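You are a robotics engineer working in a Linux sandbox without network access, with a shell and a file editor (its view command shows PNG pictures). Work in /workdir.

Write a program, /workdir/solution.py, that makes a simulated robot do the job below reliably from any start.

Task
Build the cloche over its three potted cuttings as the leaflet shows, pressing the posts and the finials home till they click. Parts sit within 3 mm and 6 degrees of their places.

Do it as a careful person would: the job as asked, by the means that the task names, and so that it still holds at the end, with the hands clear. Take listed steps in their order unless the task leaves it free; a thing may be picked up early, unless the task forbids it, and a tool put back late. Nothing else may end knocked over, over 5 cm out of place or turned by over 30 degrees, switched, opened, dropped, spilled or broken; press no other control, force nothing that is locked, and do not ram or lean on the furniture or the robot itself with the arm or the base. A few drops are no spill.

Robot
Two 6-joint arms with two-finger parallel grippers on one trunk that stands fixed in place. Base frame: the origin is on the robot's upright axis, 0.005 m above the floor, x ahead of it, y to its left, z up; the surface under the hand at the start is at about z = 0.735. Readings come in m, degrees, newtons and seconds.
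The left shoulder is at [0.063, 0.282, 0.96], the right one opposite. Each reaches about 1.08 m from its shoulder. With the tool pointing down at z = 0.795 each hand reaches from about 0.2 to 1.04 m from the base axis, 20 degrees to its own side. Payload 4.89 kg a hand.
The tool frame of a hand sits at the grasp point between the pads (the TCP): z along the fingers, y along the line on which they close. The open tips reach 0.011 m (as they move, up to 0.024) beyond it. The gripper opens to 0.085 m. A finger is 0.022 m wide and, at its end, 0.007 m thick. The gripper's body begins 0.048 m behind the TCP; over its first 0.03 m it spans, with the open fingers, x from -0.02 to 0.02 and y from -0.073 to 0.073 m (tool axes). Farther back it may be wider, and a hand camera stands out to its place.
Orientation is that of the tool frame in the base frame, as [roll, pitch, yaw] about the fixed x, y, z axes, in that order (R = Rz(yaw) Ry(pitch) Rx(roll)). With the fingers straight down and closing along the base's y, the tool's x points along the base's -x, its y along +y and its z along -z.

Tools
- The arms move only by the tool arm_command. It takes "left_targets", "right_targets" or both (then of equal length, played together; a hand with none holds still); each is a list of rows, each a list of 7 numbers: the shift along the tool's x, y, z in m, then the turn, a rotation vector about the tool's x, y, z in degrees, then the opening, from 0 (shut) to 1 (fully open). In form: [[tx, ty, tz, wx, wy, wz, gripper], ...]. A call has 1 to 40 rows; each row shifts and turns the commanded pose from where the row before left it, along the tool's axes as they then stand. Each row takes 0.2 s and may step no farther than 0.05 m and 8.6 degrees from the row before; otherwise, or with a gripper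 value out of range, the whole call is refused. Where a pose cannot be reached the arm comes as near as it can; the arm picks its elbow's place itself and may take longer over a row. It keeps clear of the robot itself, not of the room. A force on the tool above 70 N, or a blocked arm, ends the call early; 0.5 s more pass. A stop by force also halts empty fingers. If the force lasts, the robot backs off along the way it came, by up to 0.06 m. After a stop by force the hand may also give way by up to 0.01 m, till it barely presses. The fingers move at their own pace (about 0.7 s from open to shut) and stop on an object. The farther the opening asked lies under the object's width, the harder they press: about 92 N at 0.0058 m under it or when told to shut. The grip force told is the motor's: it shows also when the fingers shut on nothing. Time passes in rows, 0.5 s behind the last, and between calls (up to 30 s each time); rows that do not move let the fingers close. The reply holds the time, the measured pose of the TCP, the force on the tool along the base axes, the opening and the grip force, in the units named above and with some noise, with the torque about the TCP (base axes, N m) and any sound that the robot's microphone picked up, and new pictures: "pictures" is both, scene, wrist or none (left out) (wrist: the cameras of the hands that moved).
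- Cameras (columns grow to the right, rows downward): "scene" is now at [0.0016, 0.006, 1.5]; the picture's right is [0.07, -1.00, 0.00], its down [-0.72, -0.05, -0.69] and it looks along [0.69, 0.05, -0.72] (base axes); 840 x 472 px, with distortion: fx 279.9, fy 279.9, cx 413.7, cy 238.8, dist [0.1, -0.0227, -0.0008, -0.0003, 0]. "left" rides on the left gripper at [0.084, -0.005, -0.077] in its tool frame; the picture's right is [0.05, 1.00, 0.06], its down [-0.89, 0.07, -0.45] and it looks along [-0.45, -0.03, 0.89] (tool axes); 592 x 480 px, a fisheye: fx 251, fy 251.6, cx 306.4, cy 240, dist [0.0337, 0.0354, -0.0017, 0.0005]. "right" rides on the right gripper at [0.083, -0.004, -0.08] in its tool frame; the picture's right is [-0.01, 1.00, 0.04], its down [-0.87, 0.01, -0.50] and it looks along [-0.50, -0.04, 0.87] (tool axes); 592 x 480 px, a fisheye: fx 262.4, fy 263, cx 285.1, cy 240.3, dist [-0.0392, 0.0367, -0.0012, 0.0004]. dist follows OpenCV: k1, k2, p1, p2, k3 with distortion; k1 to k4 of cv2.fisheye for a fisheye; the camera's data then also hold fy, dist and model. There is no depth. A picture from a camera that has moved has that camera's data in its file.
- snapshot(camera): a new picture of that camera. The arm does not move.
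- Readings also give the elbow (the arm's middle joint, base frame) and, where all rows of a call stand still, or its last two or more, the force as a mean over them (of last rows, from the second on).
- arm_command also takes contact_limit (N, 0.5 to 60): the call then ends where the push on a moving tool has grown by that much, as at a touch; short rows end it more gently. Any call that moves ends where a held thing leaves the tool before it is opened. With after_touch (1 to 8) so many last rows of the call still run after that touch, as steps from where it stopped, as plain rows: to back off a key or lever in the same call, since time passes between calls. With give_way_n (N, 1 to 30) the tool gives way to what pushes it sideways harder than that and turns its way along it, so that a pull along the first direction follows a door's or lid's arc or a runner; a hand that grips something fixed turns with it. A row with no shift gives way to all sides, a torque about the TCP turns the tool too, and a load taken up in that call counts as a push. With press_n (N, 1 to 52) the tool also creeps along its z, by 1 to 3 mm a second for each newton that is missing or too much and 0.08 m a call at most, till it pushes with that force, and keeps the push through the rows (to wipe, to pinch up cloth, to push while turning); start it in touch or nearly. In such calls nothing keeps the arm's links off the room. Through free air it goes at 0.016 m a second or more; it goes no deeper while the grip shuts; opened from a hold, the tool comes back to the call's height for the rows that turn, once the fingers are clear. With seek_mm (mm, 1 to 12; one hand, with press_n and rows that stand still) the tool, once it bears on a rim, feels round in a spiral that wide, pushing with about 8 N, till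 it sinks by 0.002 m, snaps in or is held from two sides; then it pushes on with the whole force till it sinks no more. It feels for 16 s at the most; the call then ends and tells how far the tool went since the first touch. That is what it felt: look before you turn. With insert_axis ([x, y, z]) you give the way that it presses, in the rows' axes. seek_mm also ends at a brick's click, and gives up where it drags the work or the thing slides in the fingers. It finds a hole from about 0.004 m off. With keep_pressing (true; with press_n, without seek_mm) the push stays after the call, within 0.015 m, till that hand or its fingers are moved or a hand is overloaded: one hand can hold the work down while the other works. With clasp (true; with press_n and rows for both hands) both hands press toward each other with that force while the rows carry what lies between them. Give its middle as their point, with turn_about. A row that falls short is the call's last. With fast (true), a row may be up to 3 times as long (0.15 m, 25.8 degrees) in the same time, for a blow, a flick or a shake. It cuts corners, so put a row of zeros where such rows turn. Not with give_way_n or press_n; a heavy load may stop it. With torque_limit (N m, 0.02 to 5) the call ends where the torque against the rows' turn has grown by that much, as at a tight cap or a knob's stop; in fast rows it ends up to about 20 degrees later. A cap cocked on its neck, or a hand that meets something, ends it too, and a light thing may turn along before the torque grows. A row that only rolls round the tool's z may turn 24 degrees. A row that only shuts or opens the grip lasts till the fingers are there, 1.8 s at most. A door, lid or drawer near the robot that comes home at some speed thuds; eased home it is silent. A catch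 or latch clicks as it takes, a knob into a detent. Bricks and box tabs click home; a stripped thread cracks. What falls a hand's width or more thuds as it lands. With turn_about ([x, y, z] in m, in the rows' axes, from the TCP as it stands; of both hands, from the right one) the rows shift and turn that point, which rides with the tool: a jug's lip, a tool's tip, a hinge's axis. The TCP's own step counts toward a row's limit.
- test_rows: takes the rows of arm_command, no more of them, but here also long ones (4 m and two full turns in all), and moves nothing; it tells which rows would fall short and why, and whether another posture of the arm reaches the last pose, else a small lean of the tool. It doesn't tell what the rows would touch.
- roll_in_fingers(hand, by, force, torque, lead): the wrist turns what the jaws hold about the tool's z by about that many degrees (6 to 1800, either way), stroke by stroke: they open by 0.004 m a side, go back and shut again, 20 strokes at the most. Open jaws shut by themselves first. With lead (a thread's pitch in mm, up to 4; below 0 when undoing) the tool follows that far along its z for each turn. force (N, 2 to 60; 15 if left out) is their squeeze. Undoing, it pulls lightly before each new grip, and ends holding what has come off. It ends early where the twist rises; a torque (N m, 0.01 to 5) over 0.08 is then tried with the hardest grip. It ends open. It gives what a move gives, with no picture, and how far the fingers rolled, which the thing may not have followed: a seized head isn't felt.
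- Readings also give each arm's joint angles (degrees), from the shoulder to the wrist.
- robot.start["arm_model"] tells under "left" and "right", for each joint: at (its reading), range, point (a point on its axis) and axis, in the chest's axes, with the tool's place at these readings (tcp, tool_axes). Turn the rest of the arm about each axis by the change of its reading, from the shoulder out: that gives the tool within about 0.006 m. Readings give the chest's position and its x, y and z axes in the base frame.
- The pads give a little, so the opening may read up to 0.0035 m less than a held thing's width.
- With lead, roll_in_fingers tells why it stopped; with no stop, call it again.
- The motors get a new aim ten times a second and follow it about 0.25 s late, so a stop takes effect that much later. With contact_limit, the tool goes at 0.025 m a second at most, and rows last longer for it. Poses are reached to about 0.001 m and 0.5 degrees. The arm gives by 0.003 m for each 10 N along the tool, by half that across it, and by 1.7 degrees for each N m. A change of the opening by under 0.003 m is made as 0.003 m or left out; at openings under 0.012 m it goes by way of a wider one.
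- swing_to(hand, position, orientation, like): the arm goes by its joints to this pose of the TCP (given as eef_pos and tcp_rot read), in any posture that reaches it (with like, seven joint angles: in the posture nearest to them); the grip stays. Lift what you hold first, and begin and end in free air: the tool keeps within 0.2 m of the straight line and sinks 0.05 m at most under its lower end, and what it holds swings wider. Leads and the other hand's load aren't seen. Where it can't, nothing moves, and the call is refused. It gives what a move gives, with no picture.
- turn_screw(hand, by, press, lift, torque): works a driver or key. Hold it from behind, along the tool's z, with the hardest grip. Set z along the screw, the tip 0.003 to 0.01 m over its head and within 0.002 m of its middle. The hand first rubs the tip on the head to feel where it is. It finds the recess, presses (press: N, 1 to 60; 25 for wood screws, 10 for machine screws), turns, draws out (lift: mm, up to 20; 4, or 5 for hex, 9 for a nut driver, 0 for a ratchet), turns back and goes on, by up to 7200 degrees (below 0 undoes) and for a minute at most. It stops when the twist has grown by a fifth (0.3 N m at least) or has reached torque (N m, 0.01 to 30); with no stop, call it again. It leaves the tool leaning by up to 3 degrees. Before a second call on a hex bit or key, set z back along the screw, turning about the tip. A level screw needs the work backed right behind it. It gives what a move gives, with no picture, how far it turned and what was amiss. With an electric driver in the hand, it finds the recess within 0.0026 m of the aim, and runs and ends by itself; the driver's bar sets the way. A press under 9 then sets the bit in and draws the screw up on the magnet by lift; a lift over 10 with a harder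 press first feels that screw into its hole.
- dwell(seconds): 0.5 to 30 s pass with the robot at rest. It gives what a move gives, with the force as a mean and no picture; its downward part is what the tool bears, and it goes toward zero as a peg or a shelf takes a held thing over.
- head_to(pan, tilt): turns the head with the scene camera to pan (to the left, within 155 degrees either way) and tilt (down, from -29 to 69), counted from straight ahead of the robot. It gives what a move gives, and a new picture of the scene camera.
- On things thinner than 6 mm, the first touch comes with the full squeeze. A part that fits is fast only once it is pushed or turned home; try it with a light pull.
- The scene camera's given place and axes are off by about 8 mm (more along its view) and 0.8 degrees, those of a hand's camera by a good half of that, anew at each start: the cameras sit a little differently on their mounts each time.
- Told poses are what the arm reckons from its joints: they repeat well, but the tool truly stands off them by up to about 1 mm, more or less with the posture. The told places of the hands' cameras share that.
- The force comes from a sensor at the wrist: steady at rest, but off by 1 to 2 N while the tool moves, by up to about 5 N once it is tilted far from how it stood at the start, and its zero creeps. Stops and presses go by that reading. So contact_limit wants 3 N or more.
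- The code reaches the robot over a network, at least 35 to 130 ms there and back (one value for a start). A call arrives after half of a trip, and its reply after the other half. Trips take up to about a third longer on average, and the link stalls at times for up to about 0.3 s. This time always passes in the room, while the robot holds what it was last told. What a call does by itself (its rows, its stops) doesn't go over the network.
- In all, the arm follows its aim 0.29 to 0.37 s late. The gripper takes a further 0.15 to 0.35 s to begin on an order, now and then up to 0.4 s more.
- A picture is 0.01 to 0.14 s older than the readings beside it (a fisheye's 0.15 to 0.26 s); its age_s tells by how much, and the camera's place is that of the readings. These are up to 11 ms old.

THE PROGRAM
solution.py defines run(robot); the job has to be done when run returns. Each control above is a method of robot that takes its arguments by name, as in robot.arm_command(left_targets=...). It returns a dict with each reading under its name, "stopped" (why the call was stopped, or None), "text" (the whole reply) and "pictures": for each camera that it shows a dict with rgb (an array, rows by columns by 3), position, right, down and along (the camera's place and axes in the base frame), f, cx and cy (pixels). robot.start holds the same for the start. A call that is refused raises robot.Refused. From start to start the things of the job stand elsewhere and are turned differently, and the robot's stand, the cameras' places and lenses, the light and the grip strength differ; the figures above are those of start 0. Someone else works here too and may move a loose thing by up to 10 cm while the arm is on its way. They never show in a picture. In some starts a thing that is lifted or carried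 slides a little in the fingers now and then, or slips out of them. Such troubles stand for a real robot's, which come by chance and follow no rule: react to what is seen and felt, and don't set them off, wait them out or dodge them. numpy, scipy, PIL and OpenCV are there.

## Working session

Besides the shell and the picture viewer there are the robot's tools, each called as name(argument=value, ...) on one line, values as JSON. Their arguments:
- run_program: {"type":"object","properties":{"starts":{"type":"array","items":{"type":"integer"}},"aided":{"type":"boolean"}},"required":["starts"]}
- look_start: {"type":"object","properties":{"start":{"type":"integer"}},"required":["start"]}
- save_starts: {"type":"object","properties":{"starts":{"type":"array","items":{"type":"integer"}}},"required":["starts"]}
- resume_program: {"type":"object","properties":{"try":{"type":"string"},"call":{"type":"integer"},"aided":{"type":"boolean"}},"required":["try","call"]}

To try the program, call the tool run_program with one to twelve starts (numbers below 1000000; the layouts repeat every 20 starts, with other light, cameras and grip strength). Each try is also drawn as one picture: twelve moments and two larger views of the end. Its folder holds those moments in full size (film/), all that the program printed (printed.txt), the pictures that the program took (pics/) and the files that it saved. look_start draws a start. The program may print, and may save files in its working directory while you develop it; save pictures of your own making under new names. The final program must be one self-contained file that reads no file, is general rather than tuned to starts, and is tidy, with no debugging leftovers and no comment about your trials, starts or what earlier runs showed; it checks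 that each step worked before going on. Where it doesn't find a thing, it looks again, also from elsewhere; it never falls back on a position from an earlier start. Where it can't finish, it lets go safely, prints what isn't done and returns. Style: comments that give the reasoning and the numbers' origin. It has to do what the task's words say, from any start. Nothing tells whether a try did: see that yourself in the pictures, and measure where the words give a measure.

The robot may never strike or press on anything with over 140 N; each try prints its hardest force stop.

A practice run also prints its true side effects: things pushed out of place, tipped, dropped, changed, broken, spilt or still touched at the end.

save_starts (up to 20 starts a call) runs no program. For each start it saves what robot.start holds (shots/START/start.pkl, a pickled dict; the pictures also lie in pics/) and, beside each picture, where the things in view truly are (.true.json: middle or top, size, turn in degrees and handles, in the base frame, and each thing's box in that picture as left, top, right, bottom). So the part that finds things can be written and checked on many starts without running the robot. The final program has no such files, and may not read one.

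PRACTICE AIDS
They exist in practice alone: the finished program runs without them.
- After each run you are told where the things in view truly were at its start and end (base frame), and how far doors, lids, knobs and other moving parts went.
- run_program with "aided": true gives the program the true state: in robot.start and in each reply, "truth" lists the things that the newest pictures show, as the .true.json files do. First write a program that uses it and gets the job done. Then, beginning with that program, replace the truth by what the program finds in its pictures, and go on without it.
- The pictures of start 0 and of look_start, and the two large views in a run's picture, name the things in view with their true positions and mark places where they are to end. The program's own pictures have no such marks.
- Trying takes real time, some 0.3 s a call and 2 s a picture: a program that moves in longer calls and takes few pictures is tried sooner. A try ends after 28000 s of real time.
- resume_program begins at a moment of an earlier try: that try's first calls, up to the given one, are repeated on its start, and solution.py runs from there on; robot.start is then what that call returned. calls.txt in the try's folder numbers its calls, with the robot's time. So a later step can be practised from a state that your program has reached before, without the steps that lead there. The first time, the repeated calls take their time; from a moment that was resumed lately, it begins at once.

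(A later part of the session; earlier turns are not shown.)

```bash
cd /workdir && cat src/a_motion.py; for s in 280 294 285; do echo == $s; cat runs/045_start$s/printed.txt; done
```

```text
"""Builds the cloche over its three potted cuttings, in the order of the leaflet.

The hands' cameras map the table. The base, seen from all round, gives the table's height,
the kit's scale and the errors of the cameras' mounts. Then each part is looked at closely,
gripped, lowered into its seat by feel, pressed till it clicks if it is a post or a finial,
and looked at again. After any setback the hands are freed and the table is mapped anew.
"""

import cv2
import numpy as np
from numpy.linalg import inv, norm
from scipy import ndimage
from scipy.optimize import least_squares
from scipy.spatial import ConvexHull
from scipy.spatial.transform import Rotation

MM = 0.001
UP = np.array([0.0, 0.0, 1.0])


class Setback(Exception):
    """A step did not work out, but may be tried again."""


class GiveUp(Exception):
    """The job cannot be carried on."""


# ---------------------------------------------------------------------------
# Poses: 4 x 4 matrices, in metres and degrees
# ---------------------------------------------------------------------------

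def unit(v):
    return v / (norm(v, axis=-1, keepdims=True) + 1e-12)


def make_pose(place=(0, 0, 0), axes=np.eye(3)):
    pose = np.eye(4)
    pose[:3, :3], pose[:3, 3] = axes, place
    return pose


def shift(x=0.0, y=0.0, z=0.0):
    return make_pose((x, y, z))


def turn(x=0.0, y=0.0, z=0.0):
    """The turn with this rotation vector."""
    return make_pose(axes=cv2.Rodrigues(np.radians([x, y, z]))[0])


def swivel(point, yaw):
    """The turn about the upright through this point."""
    return shift(*point) @ turn(z=yaw) @ shift(*-point)


def turn_vector(pose):
    return Rotation.from_matrix(pose[:3, :3]).as_rotvec(degrees=True)


def apply(pose, points):
    return np.asarray(points) @ pose[:3, :3].T + pose[:3, 3]


def bearing(v):
    return np.degrees(np.arctan2(v[1], v[0]))


def angle_between(a, b):
    return np.degrees(np.arctan2(norm(np.cross(a, b)), np.dot(a, b)))


def distance(a, b):
    return norm(a[:3, 3] - b[:3, 3])


def turn_between(a, b):
    return norm(turn_vector(inv(a) @ b))


FINGERS_DOWN = turn(y=180)


def tool_axes(yaw=0.0, lean=0.0):
    """Fingers down and the camera behind them; a lean points the fingers ahead."""
    return turn(z=yaw) @ turn(y=-lean) @ FINGERS_DOWN


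# ---------------------------------------------------------------------------
# The arms
# ---------------------------------------------------------------------------

FULL_OPENING = 0.085
MAX_STRETCH = 0.803     # shoulder to wrist; the links add up to 0.817, the arm stops 10 mm short
MAX_ROLL = 170          # the last joint's range is 175 degrees either way
ROW_STEP, ROW_TURN, MAX_ROWS = 0.045, 8.2, 40      # just inside the limits of arm_command
GIVE_ALONG, GIVE_ACROSS = 0.3 * MM, 0.15 * MM      # how far the arm gives for each newton
TOUCH = 4.0             # N; the force reading is off by up to 2 N while the tool moves


def tip_reach(opening):
    """How far the fingertips stand beyond the TCP: 24 mm shut, 11 mm open, on an arc."""
    return 0.024 - 0.013 * (opening / FULL_OPENING) ** 2.8


class Hand:
    """One arm with its gripper: its readings, what it can reach, and its moves."""

    def __init__(self, robot, side):
        self.robot, self.side = robot, side
        self.sign = 1 if side == "left" else -1
        model = robot.start["arm_model"][side]
        self.shoulder = np.add(robot.start["chest position"], model["point"][0])
        self.mount = np.zeros(6)        # correction of the camera's told place, see View
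        self.sounds = []
        self.read(robot.start)
        self.aim = self.pose            # the commanded pose, from which the rows step on
        self.opening = min(self.width, FULL_OPENING)

    def read(self, reply):
        axes = Rotation.from_euler("xyz", reply[self.side + "_tcp_rot"], degrees=True)
        self.pose = make_pose(reply[self.side + "_eef_pos"], axes.as_matrix())
        self.width = reply[self.side + "_width"]
        self.squeeze = reply[self.side + "_grip_force"]
        self.force = np.array(reply.get(self.side + "_mean force",
                                        reply[self.side + "_wrist_force"]))
        self.torque = np.array(reply[self.side + "_torque"])
        if reply.get("heard"):
            self.sounds.append(str(reply["heard"]))

    def wrist(self, place, along):
        """The wrist's two joint centres and two axes, for a TCP and a finger direction.

        From arm_model: the last two axes cross 0.242 m behind the TCP and 0.134 m
        beside the arm's plane, and the axis before them lies 0.1 m farther back.
        """
        outer = place - 0.242 * along
        out = outer - self.shoulder
        swing = np.arctan2(out[1], out[0]) + self.sign * np.arcsin(min(1, 0.134 / norm(out[:2])))
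        across = np.array([-np.sin(swing), np.cos(swing), 0.0])
        link = unit(np.cross(along, across))
        return outer, outer - 0.1 * link, across, link

    def posture(self, pose):
        """The arm's stretch, the wrist's sideways bend and its roll at this pose."""
        _, inner, across, link = self.wrist(pose[:3, 3], pose[:3, 2])
        roll = bearing([-pose[:3, 0] @ link, pose[:3, 1] @ link])
        return norm(inner - self.shoulder), angle_between(pose[:3, 2], across) - 90, roll

    def drawn_in(self, pose, stretch=MAX_STRETCH):
        """This pose, moved level towards the shoulder till it is within reach."""
        for _ in range(4):
            excess = self.posture(pose)[0] - stretch
            if excess <= 0:
                break
            pose = shift(*(excess * unit(self.shoulder[:2] - pose[:2, 3]))) @ pose
        return pose

    def spheres(self, pose, opening):
        """Centres and radii of balls that fill the fingers, the body, the camera and the wrist."""
        half, tip = opening / 2, tip_reach(opening)
        balls = [(0, 0, z, 0.04) for z in np.arange(-0.125, -0.25, -0.03)]
        balls += [(0, 0, -0.07, 0.025), (-0.04, 0, -0.1, 0.024),
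                  (0.05, 0, -0.115, 0.015), (0.086, -0.003, -0.097, 0.022)]
        for s in (-1, 1):
            for x in (-0.0065, 0.0065):
                balls += [(x, s * (half + 0.004), tip - 0.004, 0.005),
                          (x, s * (half + 0.008), tip - 0.014, 0.007),
                          (x, s * (half + 0.008), tip - 0.028, 0.007),
                          (1.5 * x, s * (half + 0.008), tip - 0.046, 0.01),
                          (1.5 * x, s * (half + 0.025), tip - 0.05, 0.01),
                          (1.5 * x, s * (half * 0.6 + 0.04), tip - 0.072, 0.012),
                          (1.5 * x, s * (half * 0.2 + 0.056), tip - 0.094, 0.012)]
        balls = np.array(balls)
        outer, inner, across, _ = self.wrist(pose[:3, 3], pose[:3, 2])
        links = [outer, (outer + inner) / 2] + [inner + self.sign * d * across
                                                for d in (0, 0.065, 0.13)]
        return (np.vstack([apply(pose, balls[:, :3]), links]),
                np.r_[balls[:, 3], np.full(len(links), 0.06)])

    def line(self, start, end, step):
        """Poses along a straight line; the wrist rolls the way that keeps it within its range."""
        rolls = self.posture(start)[2], self.posture(end)[2]
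        count = max(1, int(np.ceil(distance(start, end) / step)))
        while True:
            poses = [start]
            for t in np.arange(1, count) / count:
                mixed = (1 - t) * start + t * end
                place, along = mixed[:3, 3], unit(mixed[:3, 2])
                link = self.wrist(place, along)[3]
                axes = np.column_stack([-link, np.cross(link, along), along])
                poses.append(make_pose(place, axes) @ turn(z=(1 - t) * rolls[0] + t * rolls[1]))
            poses.append(end)
            worst = max(turn_between(a, b) for a, b in zip(poses, poses[1:]))
            if worst <= ROW_TURN:
                return poses[1:]
            count = max(count + 1, int(count * worst / ROW_TURN))

    def play(self, poses, **options):
        """Runs through these poses, a row each; returns why it was stopped, or None."""
        for first in range(0, len(poses), MAX_ROWS):
            path = [self.aim] + poses[first:first + MAX_ROWS]
            steps = [inv(a) @ b for a, b in zip(path, path[1:])]
            rows = [np.r_[s[:3, 3], turn_vector(s), self.opening / FULL_OPENING].tolist()
                    for s in steps]
            reply = self.robot.arm_command(**{self.side + "_targets": rows}, **options)
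            self.read(reply)
            if reply["stopped"]:
                self.aim = self.stopping_place(path)
                return reply["stopped"]
            self.aim = path[-1]
        return None

    def stopping_place(self, path):
        """After a stop the commanded pose lies on the path, as far along as the tool got."""
        places = [a @ turn(*(t * turn_vector(inv(a) @ b))) + shift(*(t * (b - a)[:3, 3])) - shift()
                  for a, b in zip(path, path[1:])
                  for t in [np.clip((self.pose - a)[:3, 3] @ (b - a)[:3, 3]
                                    / (distance(a, b) ** 2 + 1e-12), 0, 1)]]
        nearest = min(places, key=lambda place: distance(place, self.pose))
        return nearest if self.is_at(nearest) else self.pose

    def is_at(self, pose):
        """Whether the tool is at this pose, but for the play of the joints."""
        return distance(pose, self.pose) < 2 * MM and turn_between(pose, self.pose) < 1

    def move(self, *corners, step=ROW_STEP, rest=0, **options):
        """Straight moves through these poses, with a still row at each corner to keep it sharp."""
        poses = [self.aim]
        for corner in corners:
            poses += self.line(poses[-1], corner, step) + [corner]
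        return self.play(poses[1:-1] + [poses[-1]] * rest, **options)

    def settle(self, pose, points, within):
        """Brings these points of the tool's frame to within so much of their level places.

        Each joint sticks a little short of its aim or beyond it, by chance, and ignores
        small corrections. So the tool backs off and comes anew till it happens to be close.
        """
        self.move(pose)
        for attempt in range(12):
            miss = norm((apply(self.pose, points) - apply(pose, points))[:, :2], axis=1).max()
            if miss < within * (1 + attempt / 12):
                break
            # A miss that keeps coming back is no chance, so a share of each one is corrected.
            error = inv(self.aim) @ self.pose
            self.aim = self.aim @ shift(*(0.3 * error[:3, 3])) @ turn(*(0.3 * turn_vector(error)))
            side = (-1) ** attempt
            away = shift(0, side * 2.5 * MM, 4 * MM) @ pose @ turn(0.6 * side, 0.6, side)
            self.play([away, away, pose])

    def sink(self, depth, step, limit=TOUCH):
        """Goes down by this much or till the tool touches something; tells whether it did."""
        return self.move(shift(z=-depth) @ self.aim, step=step, contact_limit=limit) is not None

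    def tare(self):
        """Takes the sensor's zero, in free air and with whatever the hand holds."""
        self.play([self.aim] * 3)
        self.zero = self.force, self.torque

    def push(self):
        return self.force - self.zero[0]

    def twist(self, point):
        """The torque on the tool about the upright through this point."""
        return (self.torque - self.zero[1] + np.cross(self.pose[:3, 3] - point, self.push()))[2]

    def relax(self):
        """Takes the load off the arm by aiming where the tool is."""
        self.move(make_pose(self.pose[:3, 3], self.aim[:3, :3]), step=8 * MM)

    def grips(self, width):
        """Whether the fingers press on something this wide; the pads give by up to 1 mm."""
        return self.squeeze > 3 and abs(self.width - width) < 2.5 * MM

    def set_opening(self, opening):
        self.opening = float(np.clip(opening, 0, FULL_OPENING))
        self.play([self.aim])
== 280
Setback: the right arm was stopped: stopped in row 15 (right hand): the held thing left the tool; the commanded pose is now the measured one.
The cloche is built.
== 294
Setback: the left arm was stopped: stopped in row 14 (left hand): the held thing left the tool; the commanded pose is now the measured one.
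Setback: the finial is not to be seen.
Setback: the finial is not to be seen.
Setback: the finial is not to be seen.
Setback: the finial is not to be seen.
Setback: the finial is not to be seen.
Setback: the finial is not to be seen.
Setback: the finial is not to be seen.
Giving up: the finial is not to be seen.
Not built in: finial.
== 285
Setback: the left arm was stopped: stopped in row 12 (left hand): the held thing left the tool; the commanded pose is now the measured one.
Setback: the post is not to be seen.
Setback: the post is not to be seen.
Setback: the post is not to be seen.
Setback: the post is not to be seen.
Setback: the post is not to be seen.
The cloche is built.
```

```bash
cd /workdir && cat src/b_model.py; cat dev/debug.py; cat dev/t_end.py
```

```text
# ---------------------------------------------------------------------------
# The kit. Sizes are in mm, measured on the parts; all of them share one scale.
# A part's origin is the middle of its foot, its x runs along it and its z up.
# ---------------------------------------------------------------------------

CORNERS, SIDES = [(1, 1), (-1, 1), (-1, -1), (1, -1)], [(1, 0), (0, 1), (-1, 0), (0, -1)]
BASE_LENGTH, BASE_WIDTH, BASE_TOP = 202.0, 144.9, 24.7
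SOCKET_X, SOCKET_Y = 85.9, 57.3
SOCKETS = [(a * SOCKET_X, b * SOCKET_Y) for a, b in CORNERS]
WELL_PITCH, WELL_FLOOR, POT_RIM = 49.4, 7.5, 46.2
POST_WIDTH, TENON, POST_SHOULDER, POST_LENGTH = 19.0, 15.2, 119.7, 131.5
PANE_LENGTHS, PANE_THICKNESS, PANE_HEIGHT = {"short pane": 104.8, "long pane": 162.1}, 4.1, 103.1
FRAME_BAR, FRAME_HEIGHT, ROOF_LIP = 20.8, 13.4, 6.2
FRAME_FOOT, ROOF_FOOT = 129.9, 136.5    # over the table, once they are seated
RIDGE_TOP, RIDGE_PIN_X, RIDGE_PIN = 58.1, 76.3, 9.5
FINIAL_RADIUS, FINIAL_LENGTH = 7.65, 29.7
POST_PITCH, POST_FLOOR = 47.7, 6.9      # in their stand
PANE_PITCH, PANE_FLOOR, PANE_STAND_TOP = 34.4, 7.8, 28.2
ROW = np.arange(4) - 1.5                # a stand's places, in pitches
COVERS = ("roof", "frame")              # the parts that hide all under them, from the top


def block(length, width, low, high, x=0.0, y=0.0):
    return [(x + a * length / 2, y + b * width / 2, z) for a, b in CORNERS for z in (low, high)]


def ring(radius, z, x=0.0, y=0.0, sides=20):
    return [(x + radius * np.cos(a), y + radius * np.sin(a), z)
            for a in np.arange(sides) * 2 * np.pi / sides]


class Solid:
    """A convex piece of a part."""

    def __init__(self, stuff, corners):
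        self.stuff, self.corners = stuff, corners
        self.hull = ConvexHull(corners)
        self.planes = np.unique(self.hull.equations.round(7), axis=0)
        self.middle = (corners.max(0) + corners.min(0)) / 2
        self.half = (corners.max(0) - corners.min(0)) / 2

    def distance(self, points):
        """A close lower bound of the distance to these points; below 0 inside."""
        to_faces = (points @ self.planes[:, :3].T + self.planes[:, 3]).max(-1)
        to_box = norm(np.maximum(abs(points - self.middle) - self.half, 0), axis=-1)
        return np.where(to_box > 0, np.maximum(to_faces, to_box), to_faces)

    def hides(self, eye, points):
        """Which of these points lie behind the solid."""
        near = self.planes[:, :3] @ eye + self.planes[:, 3]
        far = points @ self.planes[:, :3].T + self.planes[:, 3]
        crossing = near / (near - far + 1e-15)
        entry = np.where(near > far, crossing, 0).max(1, initial=0)
        return entry < np.where(near > far, 1, crossing).min(1, initial=1)

    def edges(self):
        """The ends of each edge, and the normals of the two faces that meet in it."""
        normals = self.hull.equations[:, :3]
        for face, neighbours in enumerate(self.hull.neighbors):
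            for across, other in enumerate(neighbours):
                if other > face and normals[face] @ normals[other] < 0.9999:
                    ends = self.corners[np.delete(self.hull.simplices[face], across)]
                    yield ends[0], ends[1], normals[face], normals[other]


def edge_samples(solids, markings):
    """Points along a part's edges, each with the edge's direction and its faces' normals."""
    edges = [edge for solid in solids if solid.stuff not in ("leaf", "glass")
             for edge in solid.edges() if norm(edge[1] - edge[0]) > 0.5 * MM]
    edges += [(a, b, *[UP if a[2] else -UP] * 2)
              for line in markings for a, b in zip(line, np.roll(line, -1, 0))]
    samples = []
    for a, b, left, right in edges:
        # Short edges tell as much about a pose as long ones, so they are sampled more densely.
        count = max(1, round(0.6 * (norm(b - a) / MM) ** 0.7))
        samples += [(a + (b - a) * (i + 1) / (count + 1), unit(b - a), left, right)
                    for i in range(count)]
    samples = np.array(samples)
    points, _, left, right = samples.transpose(1, 0, 2)
    covered = [solid.distance(points + (one - other / 2) * 0.2 * MM) < 0
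               for solid in solids for one, other in ((left, right), (right, left))]
    return samples[~np.any(covered, 0)]


def kit_solids():
    """Each part as convex pieces. Leaves and the roof's glass hide things but have no edges."""
    ribs = [block(6.7, 6.7, TENON, POST_SHOULDER, a * 6.05, b * 6.05) for a, b in CORNERS]
    post = ribs + [block(7.6, 7.6, TENON, POST_SHOULDER), block(10.9, 10.9, 0, TENON),
                   ring(2.9, POST_SHOULDER, sides=10) + ring(2.9, 128.2, sides=10)
                   + ring(1.3, POST_LENGTH, sides=10)]
    frame = [bar for s in (-1, 1) for bar in (
        block(2 * SOCKET_X + FRAME_BAR, FRAME_BAR, 0, FRAME_HEIGHT, y=s * SOCKET_Y),
        block(FRAME_BAR, 2 * SOCKET_Y + FRAME_BAR, 0, FRAME_HEIGHT, x=s * SOCKET_X))]
    rafters = [block(3.4, 0.1, 9.7, 12.7, x, s * 59) + block(3.4, 0.1, 48.5, 51.5, x, s * 8)
               for x in (-86.2, -29.8, 29.8, 86.2) for s in (-1, 1)]
    roof = rafters + [block(179, 121.7, ROOF_LIP, 12.8), block(179, 17.1, 49.3, RIDGE_TOP),
                      block(64, 11, RIDGE_TOP, 76.5)]
    pins = [ring(2.5, RIDGE_TOP, x, sides=10) + ring(2.5, RIDGE_TOP + RIDGE_PIN, x, sides=10)
            for x in (-RIDGE_PIN_X, RIDGE_PIN_X)]
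    return {
        "base": {"paint": [block(BASE_LENGTH, BASE_WIDTH, 0, BASE_TOP)]},
        "pot": {"clay": [ring(13.7, 0) + ring(18.4, 32.5), ring(20.2, 32.5) + ring(20.2, POT_RIM)],
                "leaf": [(ring(17, POT_RIM) + ring(19, 70) + ring(12, 85))[::2]]},
        "post": {"steel": post},
        **{name: {"acrylic": [block(length, PANE_THICKNESS, 0, PANE_HEIGHT)]}
           for name, length in PANE_LENGTHS.items()},
        "frame": {"paint": frame},
        "roof": {"paint": roof, "steel": pins,
                 "glass": [block(168, 116, 7, 8) + block(168, 15, 46, 47)]},
        "finial": {"brass": [ring(7.3, 0) + ring(7.3, 18.5) + ring(0.8, FINIAL_LENGTH)]},
        "post stand": {"wood": [block(200, 46, 0, 21.5)]},
        "pane stand": {"wood": [block(95, 4 * PANE_PITCH, 0, PANE_STAND_TOP)]},
    }


def kit_markings():
    """The rims of the holes in the parts' tops and feet."""
    return {"base": [block(12.5, 12.5, BASE_TOP, BASE_TOP, x, y)[::2] for x, y in SOCKETS]
            + [ring(17.1, BASE_TOP, i * WELL_PITCH) for i in (-1, 0, 1)],
            "pot": [ring(18.3, POT_RIM)],
            "frame": [ring(3.9, FRAME_HEIGHT, x, y, sides=10) for x, y in SOCKETS],
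            "finial": [ring(3.6, 0, sides=14)],
            "pane stand": [block(95, 5.7, PANE_STAND_TOP, 0, y=y)[::2] for y in ROW * PANE_PITCH]}


NOWHERE = shift(z=-10)      # where a part is put that has not been found
BITE = 0.018                # how far the fingers reach over a fallen pane's edge
PINCH = shift(z=tip_reach(0) - BITE / 2)    # the middle of that, on the tool


def grips_at(height, beyond, leans, y=0.0):
    """Grips from above on a point that lies this far beyond the TCP, with these leans."""
    return [shift(0, y * MM, height * MM) @ tool_axes(0, lean) @ shift(z=-beyond * MM)
            for lean in leans]


class Kind:
    """What the parts of one name have in common.

    turns: in how many ways round it looks the same. width: where it is gripped.
    room: by how much more the fingers open. squeeze: by how much less they shut.
    grips: poses of the tool on it. seats: its poses on the base.
    holds: how near to its foot the pads may come when it lies, the best first.
    lift: how far it rises before it is free. depth: how far it sinks into its seat.
    feet: the points that have to find their way in. play: by how much they may miss.
    """

    def __init__(self, name, scale, turns=2, width=0, room=18, squeeze=None, grips=(),
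                 seats=(), holds=(), lift=10, depth=0, feet=((0, 0, 0),), play=0.4, clicks=False):
        def scaled(pose):
            return make_pose(pose[:3, 3] * scale, pose[:3, :3])

        size = scale * MM
        self.name, self.clicks, self.holds = name, clicks, np.multiply(holds, size)
        self.solids = [Solid(stuff, np.array(corners) * size)
                       for stuff, pieces in kit_solids()[name].items() for corners in pieces]
        self.edges = edge_samples(self.solids, [np.array(line) * size
                                                for line in kit_markings().get(name, [])])
        self.corners = np.vstack([solid.corners for solid in self.solids])
        self.turns = [turn(z=360 * i / turns) for i in range(turns)]
        self.width, self.opening = width * size, width * size + room * MM
        self.shut = 0.0 if squeeze is None else self.width - squeeze * MM
        self.grips = [way @ scaled(grip) for way in self.turns for grip in grips]
        self.seats = [shift(x * size, y * size, z * size) @ turn(z=yaw) for x, y, z, yaw in seats]
        self.lift, self.depth, self.play = lift * size, depth * size, play * MM
        self.feet, self.height = np.array(feet) * size, self.corners[:, 2].max()
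        self.lying = shift(-self.height / 2, 0, self.width / 2) @ turn(y=90)    # its top towards x

    def tumbled(self, x=0, y=0):
        """This turn, about the part's middle."""
        return shift(z=self.height / 2) @ turn(x, y) @ shift(z=-self.height / 2)

    def lying_grips(self, leans, anywhere=False):
        """Grips on the lying part, with the hand leaning over its top (below 0: over its foot).

        The lower corner of the 22 mm wide pads is 2 mm off the table.
        """
        grips = []
        for start in self.holds if anywhere else self.holds[:1]:
            for lean in leans:
                along, rise, _ = 0.011 * abs(turn(z=lean)[:3, 0])
                tips = shift(self.width / 2 - 2 * MM - rise, 0, start + along + 6 * MM * (lean < 0))
                grips += [tips @ turn(y=-90) @ tool_axes(0, -lean) @ shift(z=-tip_reach(0))
                          @ turn(z=yaw) for yaw in (0, 180)]
        return grips

    def edge_grips(self):
        """Grips on a pane's sides and corners. Where it lies low, the fingers come aslant to it."""
        half = self.solids[0].half - BITE / 2
        return [shift(a * half[0], 0, self.height / 2 + b * half[2])
                @ tool_axes(0, lean - bearing([b, a])) @ turn(z=yaw) @ turn(x=slant) @ inv(PINCH)
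                for a, b in CORNERS + SIDES for lean in (-30, 0, 30)
                for yaw in (0, 180) for slant in range(-45, 46, 15)]

    def squared(self, grip):
        """What becomes of a grip as the pads turn a pane to lie flat between them."""
        if self.name not in PANE_LENGTHS:
            return grip
        return grip @ PINCH @ turn(x=np.degrees(np.arctan(grip[1, 2] / grip[1, 1]))) @ inv(PINCH)


def make_kit(scale):
    pane = dict(width=4.15, grips=grips_at(PANE_HEIGHT - 12, 10, (0, 8, 16)), lift=26,
                depth=FRAME_FOOT - BASE_TOP, play=0.35)
    handling = {
        # 4 mm of squeeze are some 30 N, on the pot's rim alone; with under 2 mm the jaws hunt.
        "pot": dict(turns=24, width=40.2, room=16.5, squeeze=4, depth=BASE_TOP - WELL_FLOOR,
                    grips=grips_at(39, 11, range(0, 61, 10)), holds=[22], play=1.0,
                    seats=[(i * WELL_PITCH, 0, WELL_FLOOR, 0) for i in (-1, 0, 1)]),
        "post": dict(turns=4, width=19, room=14, grips=grips_at(100, 11, (0, 10, 20)), lift=20,
                     seats=[(x, y, BASE_TOP - TENON, 0) for x, y in SOCKETS], depth=TENON,
                     holds=[81, 91, 71, 51, 31, 16], play=0.5, clicks=True),
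        "short pane": dict(pane, seats=[(s * SOCKET_X, 0, BASE_TOP, 90) for s in (-1, 1)],
                           feet=[(s * 52, 0, 0) for s in (-1, 1)]),
        "long pane": dict(pane, seats=[(0, s * SOCKET_Y, BASE_TOP, 0) for s in (-1, 1)],
                          feet=[(s * 81, 0, 0) for s in (-1, 1)]),
        "frame": dict(width=20.9, grips=grips_at(2, 24, (0,), y=SOCKET_Y), play=0.7,
                      seats=[(0, 0, FRAME_FOOT, 0)], depth=POST_LENGTH - POST_SHOULDER,
                      feet=[(x, y, 0) for x, y in SOCKETS]),
        "roof": dict(width=11.4, grips=grips_at(69, 17, (0, 10, 20)) + grips_at(72, 17, (30, 40)),
                     seats=[(0, 0, ROOF_FOOT, 0)], depth=ROOF_LIP,
                     feet=[(s * 74, 0, 0) for s in (-1, 1)]),
        "finial": dict(turns=24, width=2 * FINIAL_RADIUS, room=14, grips=grips_at(4, 24, (0,)),
                       seats=[(s * RIDGE_PIN_X, 0, ROOF_FOOT + RIDGE_TOP, 0) for s in (-1, 1)],
                       holds=[2], depth=RIDGE_PIN, clicks=True),
    }
    return {name: Kind(name, scale, **handling.get(name, {})) for name in kit_solids()}


class Part:
    """One thing. Its pose is kept relative to what carries it: a hand, a stand or the base."""

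    def __init__(self, kind, local, carrier=None):
        self.kind, self.name = kind, kind.name
        self.local, self.carrier = local, carrier
        self.haunts = []    # (pose, carrier): where it may be if it is lost from the hand
        self.is_laid_handy = False

    @property
    def pose(self):
        return self.local if self.carrier is None else self.carrier.pose @ self.local

    def put(self, pose, carrier=None):
        self.carrier = carrier
        self.local = pose if carrier is None else inv(carrier.pose) @ pose

    def is_found(self):
        return self.pose[2, 3] > 0

    def is_astray(self):
        """Whether it may rest at any height and tilt; a finial is too small to tell that."""
        return bool(self.haunts) and self.name != "finial"

    def is_fallen_pane(self):
        return self.name in PANE_LENGTHS and self.carrier is None

    def is_upright(self):
        return self.pose[2, 2] > 0.7 and not self.is_fallen_pane()

    def grips(self):
        """The grips by which it can be set upright."""
        if self.is_fallen_pane():
            return [grip for grip in self.kind.edge_grips() if self.way_off(grip)[2] > 0.5]
        return self.kind.grips if self.is_upright() else self.kind.lying_grips((30, 45, 60))

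    def way_off(self, grip):
        """The direction from which the fingers come to this grip, and in which it is lifted."""
        if self.is_fallen_pane():
            return -(self.pose @ grip)[:3, 2]
        return self.pose[:3, 2] if self.is_upright() else UP

    def shifting_grips(self):
        """The grips by which it can be put elsewhere as it stands or lies, even from a corner."""
        kind = self.kind
        if not self.is_upright():
            return kind.lying_grips(range(-45, 31, 15), anywhere=True) or self.grips()
        # At 40 degrees the pads' lower corner dips by 7 mm.
        leaning = grips_at(10, 24, (20, 40)) if self.name == "finial" else []
        return kind.grips + [way @ grip for way in kind.turns for grip in leaning]

    def middle(self):
        return apply(self.pose, UP * self.kind.height / 2)

    def corners(self):
        return apply(self.pose, self.kind.corners)

    def outline(self):
        return apply(self.pose, self.kind.edges[:, 0])

    def clearance(self, centres, radii):
        """The least gap between this part and some balls."""
        points = apply(inv(self.pose), centres)
        return min((solid.distance(points) - radii).min() for solid in self.kind.solids)


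import pickle, time, traceback, sys
np.set_printoptions(precision=1, suppress=True, linewidth=200)
LOG, DBG = [], open('dbg.txt', 'w')
NAMES = {'cloche base': 'base', 'potted coleus cutting': 'pot', 'short acrylic pane': 'short pane', 'long acrylic pane': 'long pane', 'cloche top frame': 'frame', 'cloche roof': 'roof', 'grooved post': 'post', 'brass finial': 'finial'}
CALLS = [0]
def dbg(*a): print('%4d' % CALLS[0], *[round(float(x), 2) if isinstance(x, (float, np.floating)) else x for x in a], file=DBG, flush=True)
def _err(part, view):
    C = [t for t in (view.truth or []) if NAMES.get(t['name']) == part.name]
    if not C: return ''
    c = part.middle(); t = min(C, key=lambda t: norm(t['centre'] - c))
    e = (t['centre'] - c) * 1e3
    if part.is_upright(): e[2] = (t['foot_top_z'][0] - part.pose[2, 3]) * 1e3
    yaw = (t['yaw'] - bearing(part.pose[:3, 0 if part.is_upright() else 2]) + 45) % 90 - 45
    return 'err %s yaw %.1f tilt %s%s' % (e, yaw, t['tilt'], ' BIG' if norm(e) > 3 else '')
def _roof(view, seat):
    T = view.truth or []
    g = lambda n: np.array([t['centre'] for t in T if n in t['name']]).reshape(-1, 3)
    if not len(g('roof')) or not len(g('base')): return ''
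    c = np.vstack([x for x, n in ((g('post'), 4), (g('short'), 2), (g('long'), 2), (g('base'), 1)) if len(x) == n]).mean(0)
    return 'true %s frame %s' % tuple(((g(n) - c) @ seat[:3, :2]).ravel() / MM for n in ('roof', 'frame'))
def _wrap(cls, name, after):
    inner = getattr(cls, name)
    def outer(self, *a, **k):
        DEPTH.append(name); before = a[0].pose if a and isinstance(a[0], Part) else None
        try: r = inner(self, *a, **k)
        finally: DEPTH.pop()
        after(self, r, before, *a); return r
    setattr(cls, name, outer)
DEPTH = []
def _look(self, hand):
    r = self.robot.snapshot(camera=hand.side); CALLS[0] += 1
    v = View(r['pictures'][hand.side], hand); v.truth = r.get('truth')
    LOG.append(dict(call=CALLS[0], tag=sys._getframe(1).f_code.co_name, side=hand.side, pic={k: x for k, x in r['pictures'][hand.side].items() if k != 'rgb'}, tool=hand.pose, width=hand.width, truth=v.truth, scale=self.scale, table=self.table, mounts=[h.mount for h in self.hands],
                    parts=[(q.name, q.local, None if q.carrier is None else q.carrier.side if q.carrier in self.hands else self.parts.index(q.carrier)) for q in self.parts]))
    return v
World.look = _look
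_wrap(World, 'locate', lambda w, r, b, p, V: 'take_stock' in DEPTH or dbg('locate', p.name, r, agreement(p, V, w.others()), 'moved', (p.pose - b)[:2, 3] * 1e3, _err(p, V[0])))
_wrap(World, 'note_grip', lambda w, r, b, p, h: dbg('grip', p.name, h.side, h.width / MM, h.squeeze, (p.pose - b)[:3, 3] @ h.pose[:3, :3] * 1e3, turn_vector(inv(b) @ p.pose), 'posture %.2f %.0f %.0f' % h.posture(h.pose), 'lean %.0f' % angle_between(h.pose[:3, 2], -UP)))
_wrap(World, 'note_slide', lambda w, r, b, p, v: dbg('SLIDE' if distance(b, p.pose) > 1e-5 else 'held', p.name, agreement(p, [v], w.others()), (p.pose - b)[:3, 3] * 1e3, _err(p, v)))
_wrap(World, 'shows_seated', lambda w, r, b, p, V: dbg('SET', p.name, r, agreement(p, V, w.others()), _err(p, V[0])))
_wrap(World, 'measure', lambda w, r, b, V, O: dbg('measure', r, w.scale * 100, w.table * 1e3, *[h.mount for h in w.hands]))
def _stock(w, r, b, V):
    for p in w.parts:
        near = sorted(V, key=lambda v: distance(v.tool, p.pose))[:4]
        dbg('stock', p.name, *((p.pose[:3, 3] * 1e3, agreement(p, near, w.others()), _err(p, near[0])) if p.is_found() else ['MISSING']))
_wrap(World, 'take_stock', _stock)
_read = Hand.read
def _reading(self, reply):
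    _read(self, reply)
    if reply is not self.robot.start: CALLS[0] += 1
    if reply.get('heard') or reply.get('stopped') and 'as much as was asked' not in reply['stopped'].replace('by as much as','as much as'): dbg('EVENT', reply.get('heard'), reply.get('stopped'))
Hand.read = _reading
Setback.__init__ = lambda self, *a: (dbg('SETBACK', *a), Exception.__init__(self, *a))[1]
_run = run
def run(robot):
    try: _run(robot)
    except Exception: traceback.print_exc(file=sys.stdout)
    pickle.dump(LOG, open('log.pkl', 'wb'))
import numpy as np
# base; 3 pots; 2 short; 2 long; frame; roof; 4 posts; 2 finials  (x y z yaw), as told by run 044
D={270:"737 42 744 99;738 42 783 0;730 93 783 0;746 -8 783 0;723 130 810 9;751 -46 810 9;678 33 810 -81;796 51 810 -81;737 41 872 -81;738 43 912 -81;665 120 809 -81;781 139 809 99;809 -36 809 -81;693 -55 809 99;725 120 947 0;750 -35 947 0",
271:"583 264 758 -83;589 215 794 0;576 312 794 0;583 263 794 0;572 347 820 7;593 180 820 -173;527 256 820 97;638 270 820 97;583 264 879 97;582 263 917 97;628 354 819 97;538 174 819 98;649 187 819 8;517 340 819 -173;592 189 950 0;572 337 950 0",
272:"619 70 756 -107;620 70 793 0;605 24 793 0;634 116 793 0;644 150 818 163;595 -9 818 163;672 54 818 73;566 86 818 73;619 70 877 -107;620 69 914 73;696 133 817 -17;541 6 817 163;648 -26 817 -107;590 165 817 -17;599 -2 947 0;641 140 947 0",
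274:"772 53 747 -98;772 53 784 0;779 101 784 0;767 5 784 0;761 -29 810 -8;785 137 810 -8;828 46 810 -98;717 62 810 -98;773 53 868 82;773 53 906 83;816 -38 809 82;705 -22 809 82;840 128 809 -9;729 144 809 82;763 -20 940 0;783 127 940 0",
275:"735 -69 756 -1;786 -70 793 0;686 -68 793 0;736 -70 793 0;649 -66 820 89;821 -70 820 89;734 -126 820 179;736 -11 820 -1;736 -68 880 179;735 -69 918 179;820 -128 819 179;823 -13 819 179;648 -124 819 178;651 -9 819 -2;659 -67 953 0;812 -70 953 0",
276:"737 72 745 -74;737 73 782 0;724 119 782 0;751 25 782 0;714 155 809 16;759 -10 809 16;682 57 809 -74;792 89 809 -74;737 72 868 -74;738 73 907 -74;705 -25 808 16;659 139 808 16;768 170 808 106;815 6 808 -164;759 0 941 0;718 146 941 0",
277:"705 46 743 -81;698 94 780 0;714 -2 780 0;706 46 780 0;719 -38 806 9;693 129 806 9;761 54 806 -81;650 37 806 -81;706 46 865 -81;706 45 903 99;774 -29 805 99;747 138 805 -81;663 -46 805 9;636 120 805 -81;694 119 937 0;719 -29 937 0",
278:"743 43 746 -103;743 44 784 0;733 -6 784 0;754 92 784 0;762 127 811 167;724 -42 811 167;800 29 811 77;687 56 811 77;744 43 872 -103;744 42 911 77;780 -55 810 77;819 115 810 -13;667 -28 810 167;706 141 810 -13;727 -33 946 0;762 117 946 0",
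279:"737 103 747 -14;736 104 785 0;689 115 785 0;785 90 785 0;654 124 811 -104;820 83 811 -104;723 48 811 166;751 158 811 166;737 103 871 166;737 103 909 166;640 69 810 -104;833 137 810 166;668 179 810 -14;806 27 810 -104;663 122 944 0;811 85 944 0"}
N=['pot']*3+['short']*2+['long']*2+['frame','roof']+['post']*4+['finial']*2
S={'pot':[(0,0,49.8),(49.4,0,49.8)],'short':[(85.9,0,76.25)],'long':[(0,57.3,76.25)],'frame':[(0,0,136.6)],'roof':[(0,0,174.75)],'post':[(85.9,57.3,75.25)],'finial':[(76.3,0,209.45)]}
for s,t in D.items():
    A=np.array([r.split() for r in t.split(';')],float); b=A[0]; a=np.radians(b[3]); R=np.array([[np.cos(a),-np.sin(a),0],[np.sin(a),np.cos(a),0],[0,0,1]])
    L=abs((A[1:,:3]-b[:3])@R); k=np.linalg.norm(L[9:13,:2],axis=1).mean()/np.hypot(85.9,57.3)
    e=[min(np.linalg.norm(l-k*(np.array(q)-[0,0,12.35])) for q in S[n]) for l,n in zip(L,N)]
    y=[abs((r[3]-b[3]+45)%90-45) for r,n in zip(A[1:],N) if n not in('pot','finial')]
    print(s,'scale %.3f worst %.1f mm (%s), %.0f deg'%(k,max(e),N[np.argmax(e)],max(y)))
```

```bash
cd /workdir && grep -n -B12 -A6 "left the tool" runs/045_start294/dbg.txt | cut -c1-200 | head -60; ls runs/045_start294; cat dev/drop5.py
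```

```text
169- 426   push [-0.7 -0.9 12.6] [ 0.   0.4 -0.2] []
170- 427   push [-1.2  0.2 18.1] [ 0.   0.2 -0.3] []
171- 428 EVENT snap None
172- 428   push [-1.   0.4 19.4] [-0.2  0.3 -4. ] ['snap']
173- 432 locate base True 0.66 moved [ 0.1 -1.1] err [-0.5  3.   1.1] yaw -0.7 tilt 0 BIG
174- 432 SET finial True 0.77 err [-0.2  1.1  0.5] yaw 9.3 tilt 0
175- 432 stand cost finial 10.14
176- 434 locate finial True 0.9 moved [-1.9  2.9] err [ 0.9 -0.8  0.6] yaw 0.2 tilt 90
177- 438 grip finial right 14.9 57.6 [ 0.  1. -0.] [-0. -0. -0.] posture 0.65 -30 -84 lean 30
178- 445 touch finial 0.61
179- 451 locate finial True 0.85 moved [ 0.8 -0.4] err [-0.8  0.4  1.1] yaw 5.0 tilt 0
180- 455 grip finial left 14.5 57.4 [ 0.   0.3 -0. ] [-0.  0. -0.] posture 0.73 -0 22 lean 0
181: 457 EVENT thud stopped in row 14 (left hand): the held thing left the tool; the commanded pose is now the measured one
182: 457 SETBACK the left arm was stopped: stopped in row 14 (left hand): the held thing left the tool; the commanded pose is now the measured one
183- 458 EVENT thud, thud, thud, thud None
184- 478 stock base [746.9  44.8 733.9] 0.66 err [-0.9  2.2  1.1] yaw -0.7 tilt 0
185- 478 stock post stand [618.7 284.1 733.9] 0.76 
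186- 478 stock pane stand [800.2 316.3 733.9] 0.77 
187- 478 stock frame [746.9  44.8 861.2] 0.52 err [-0.9  1.2  0.8] yaw -0.7 tilt 0
188- 478 stock roof [746.9  44.8 867.6] 0.66 err [0.1 0.2 0.4] yaw 0.3 tilt 0
calls.txt
dbg.txt
film
film.png
log.pkl
pics
printed.txt
solution.py

# practice only: lets go of parts in mid-flight, to exercise the recovery
_rng, _which, _seen = [], {}, {}
_set_in = Builder.set_in
def _dropping(b, hand, part, holder, seat):
    w = b.world
    if not _rng: _rng.append(np.random.default_rng(int(w.base.pose[0, 3] * 1e5)))
    rng = _rng[0]
    if part.name in DROPS and holder is w.base:
        _seen[part.name] = _seen.get(part.name, 0) + 1
        if _which.setdefault(part.name, rng.integers(1, len(part.kind.seats) + 1)) == _seen[part.name]:
            row = int(rng.choice(ROWS)); shut, wide = part.kind.shut / FULL_OPENING, (part.kind.width + 0.01) / FULL_OPENING
            def play(poses, **k):
                path = [hand.aim] * (1 + max(0, -row)) + poses[:row + 4]
                rows = [np.r_[s[:3, 3], turn_vector(s), shut if i < row else wide].tolist() for i, s in enumerate(inv(a) @ c for a, c in zip(path, path[1:]))]
                hand.read(hand.robot.arm_command(**{hand.side + '_targets': rows})); hand.aim = hand.pose; hand.opening = wide * FULL_OPENING
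            hand.play = play
            b.fly(hand, hand.drawn_in(shift(z=part.kind.depth + HOVER) @ w.base.pose @ seat @ inv(part.local)))
            del hand.play
            dbg('DROP', part.name, 'row', row, part.middle() * 1e3, 'from', part.haunts[0][0][:3, 3] * 1e3)
            w.look(hand)
            raise Setback('dropped')
    return _set_in(b, hand, part, holder, seat)
Builder.set_in = _dropping
_take = World.take_stock
def _taking(w, V):
    gone = {p.name for p in w.missing()}
    if w.base.is_found() and len(gone) < 4:
        T = {tuple(np.round(t['centre'], 2)): t for v in V for t in v.truth or [] if NAMES.get(t['name']) in gone}
        for t in T.values(): dbg('FALLEN', t['name'], np.array(t['centre']) * 1e3, 'z', (np.array(t['foot_top_z']) - w.table) * 1e3, 'tilt', t['tilt'])
    _take(w, V)
World.take_stock = _taking
```

```bash
cd /workdir && grep -n -B6 -A2 "left the tool" runs/045_start285/dbg.txt | cut -c1-200 | head -20; grep "stock post \|SETBACK" runs/045_start285/dbg.txt | cut -c1-200
```

```text
76- 185 EVENT snap None
77- 185   push [-2.8  0.1 29.1] [ 0.3 -0.7 -1.5] ['snap']
78- 189 locate base True 0.66 moved [-0.1 -0.2] err [-0.9  0.2  0.3] yaw 0.3 tilt 0
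79- 189 SET post True 0.65 err [-0.8  0.6  0.6] yaw 0.3 tilt 0
80- 191 locate post True 0.67 moved [1.5 0.2] err [-0.4 -0.4  0.3] yaw -0.2 tilt 0
81- 195 grip post left 19.4 35.8 [ 0.  -0.6 -0. ] [0. 0. 0.] posture 0.40 0 -38 lean 0
82: 197 EVENT thud stopped in row 12 (left hand): the held thing left the tool; the commanded pose is now the measured one
83: 197 SETBACK the left arm was stopped: stopped in row 12 (left hand): the held thing left the tool; the commanded pose is now the measured one
84- 218 stock base [650.7 128.4 737.7] 0.7 err [-0.7  0.6  0.3] yaw 0.4 tilt 0
85- 218 stock post stand [532.8 370.8 737.7] 0.73 
  43 stock post stand [533.2 371.3 737.7] 0.6 
  43 stock post [531.2 297.4 744.7] 0.63 err [0.8 0.6 0.3] yaw 1.9 tilt 0
  43 stock post [531.7 346.3 744.7] 0.59 err [ 0.3 -0.3  0.3] yaw 3.5 tilt 0
  43 stock post [531.9 395.2 744.7] 0.61 err [ 1.1 -0.2  0.3] yaw 3.1 tilt 0
  43 stock post [532.5 444.2 744.7] 0.62 err [ 0.5 -0.2  0.3] yaw -0.7 tilt 0
 197 SETBACK the left arm was stopped: stopped in row 12 (left hand): the held thing left the tool; the commanded pose is now the measured one
 218 stock post stand [532.8 370.8 737.7] 0.73 
 218 stock post [559.1 181.5 747.4] 0.7 err [-0.1  0.5  0.6] yaw 0.4 tilt 0
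 218 stock post [734.9 192.6 747.4] 0.59 err [0.1 0.4 0.6] yaw 0.4 tilt 0
 218 stock post MISSING
 218 stock post [566.5  64.2 747.4] 0.7 err [-0.5  0.8  0.6] yaw 0.4 tilt 0
 218 SETBACK the post is not to be seen
 238 stock post stand [532.7 370.5 737.7] 0.64 
 238 stock post [559.3 181.2 747.4] 0.67 err [-0.3  0.8  0.6] yaw 0.4 tilt 0
 238 stock post [735.1 192.4 747.4] 0.58 err [-0.1  0.6  0.6] yaw 0.4 tilt 0
 238 stock post MISSING
 238 stock post [566.7  64.  747.4] 0.71 err [-0.7  1.   0.6] yaw 0.4 tilt 0
 238 SETBACK the post is not to be seen
 258 stock post stand [533.1 370.4 737.7] 0.69 
 258 stock post [559.3 181.5 747.4] 0.62 err [-0.3  0.5  0.6] yaw 0.4 tilt 0
 258 stock post [735.1 192.6 747.4] 0.63 err [-0.1  0.4  0.6] yaw 0.4 tilt 0
 258 stock post MISSING
 258 stock post [566.7  64.2 747.4] 0.68 err [-0.7  0.8  0.6] yaw 0.4 tilt 0
 258 SETBACK the post is not to be seen
 278 stock post stand [532.7 370.4 737.7] 0.62 
 278 stock post [559.2 181.9 747.4] 0.65 err [-0.2  0.1  0.6] yaw 0.4 tilt 0
 278 stock post [735.  193.  747.4] 0.58 err [-0.  -0.   0.6] yaw 0.4 tilt 0
 278 stock post MISSING
 278 stock post [566.6  64.6 747.4] 0.65 err [-0.6  0.4  0.6] yaw 0.4 tilt 0
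 278 SETBACK the post is not to be seen
 298 stock post stand [532.5 370.3 737.7] 0.75 
 298 stock post [558.9 181.  747.4] 0.64 err [0.1 1.  0.6] yaw 0.3 tilt 0
 298 stock post [734.7 192.3 747.4] 0.59 err [0.3 0.7 0.6] yaw 0.3 tilt 0
 298 stock post MISSING
 298 stock post [566.4  63.7 747.4] 0.66 err [-0.4  1.3  0.6] yaw 0.3 tilt 0
 298 SETBACK the post is not to be seen
 318 stock post stand [533.4 370.5 737.7] 0.72 
 318 stock post [559.3 181.5 747.4] 0.62 err [-0.3  0.5  0.6] yaw 0.4 tilt 0
 318 stock post [735.1 192.6 747.4] 0.62 err [-0.1  0.4  0.6] yaw 0.4 tilt 0
 318 stock post [652.  265.1 774.4] 0.71 err [-1.   0.9 -1.2] yaw -5.9 tilt 90
 318 stock post [566.7  64.2 747.4] 0.68 err [-0.7  0.8  0.6] yaw 0.4 tilt 0
```

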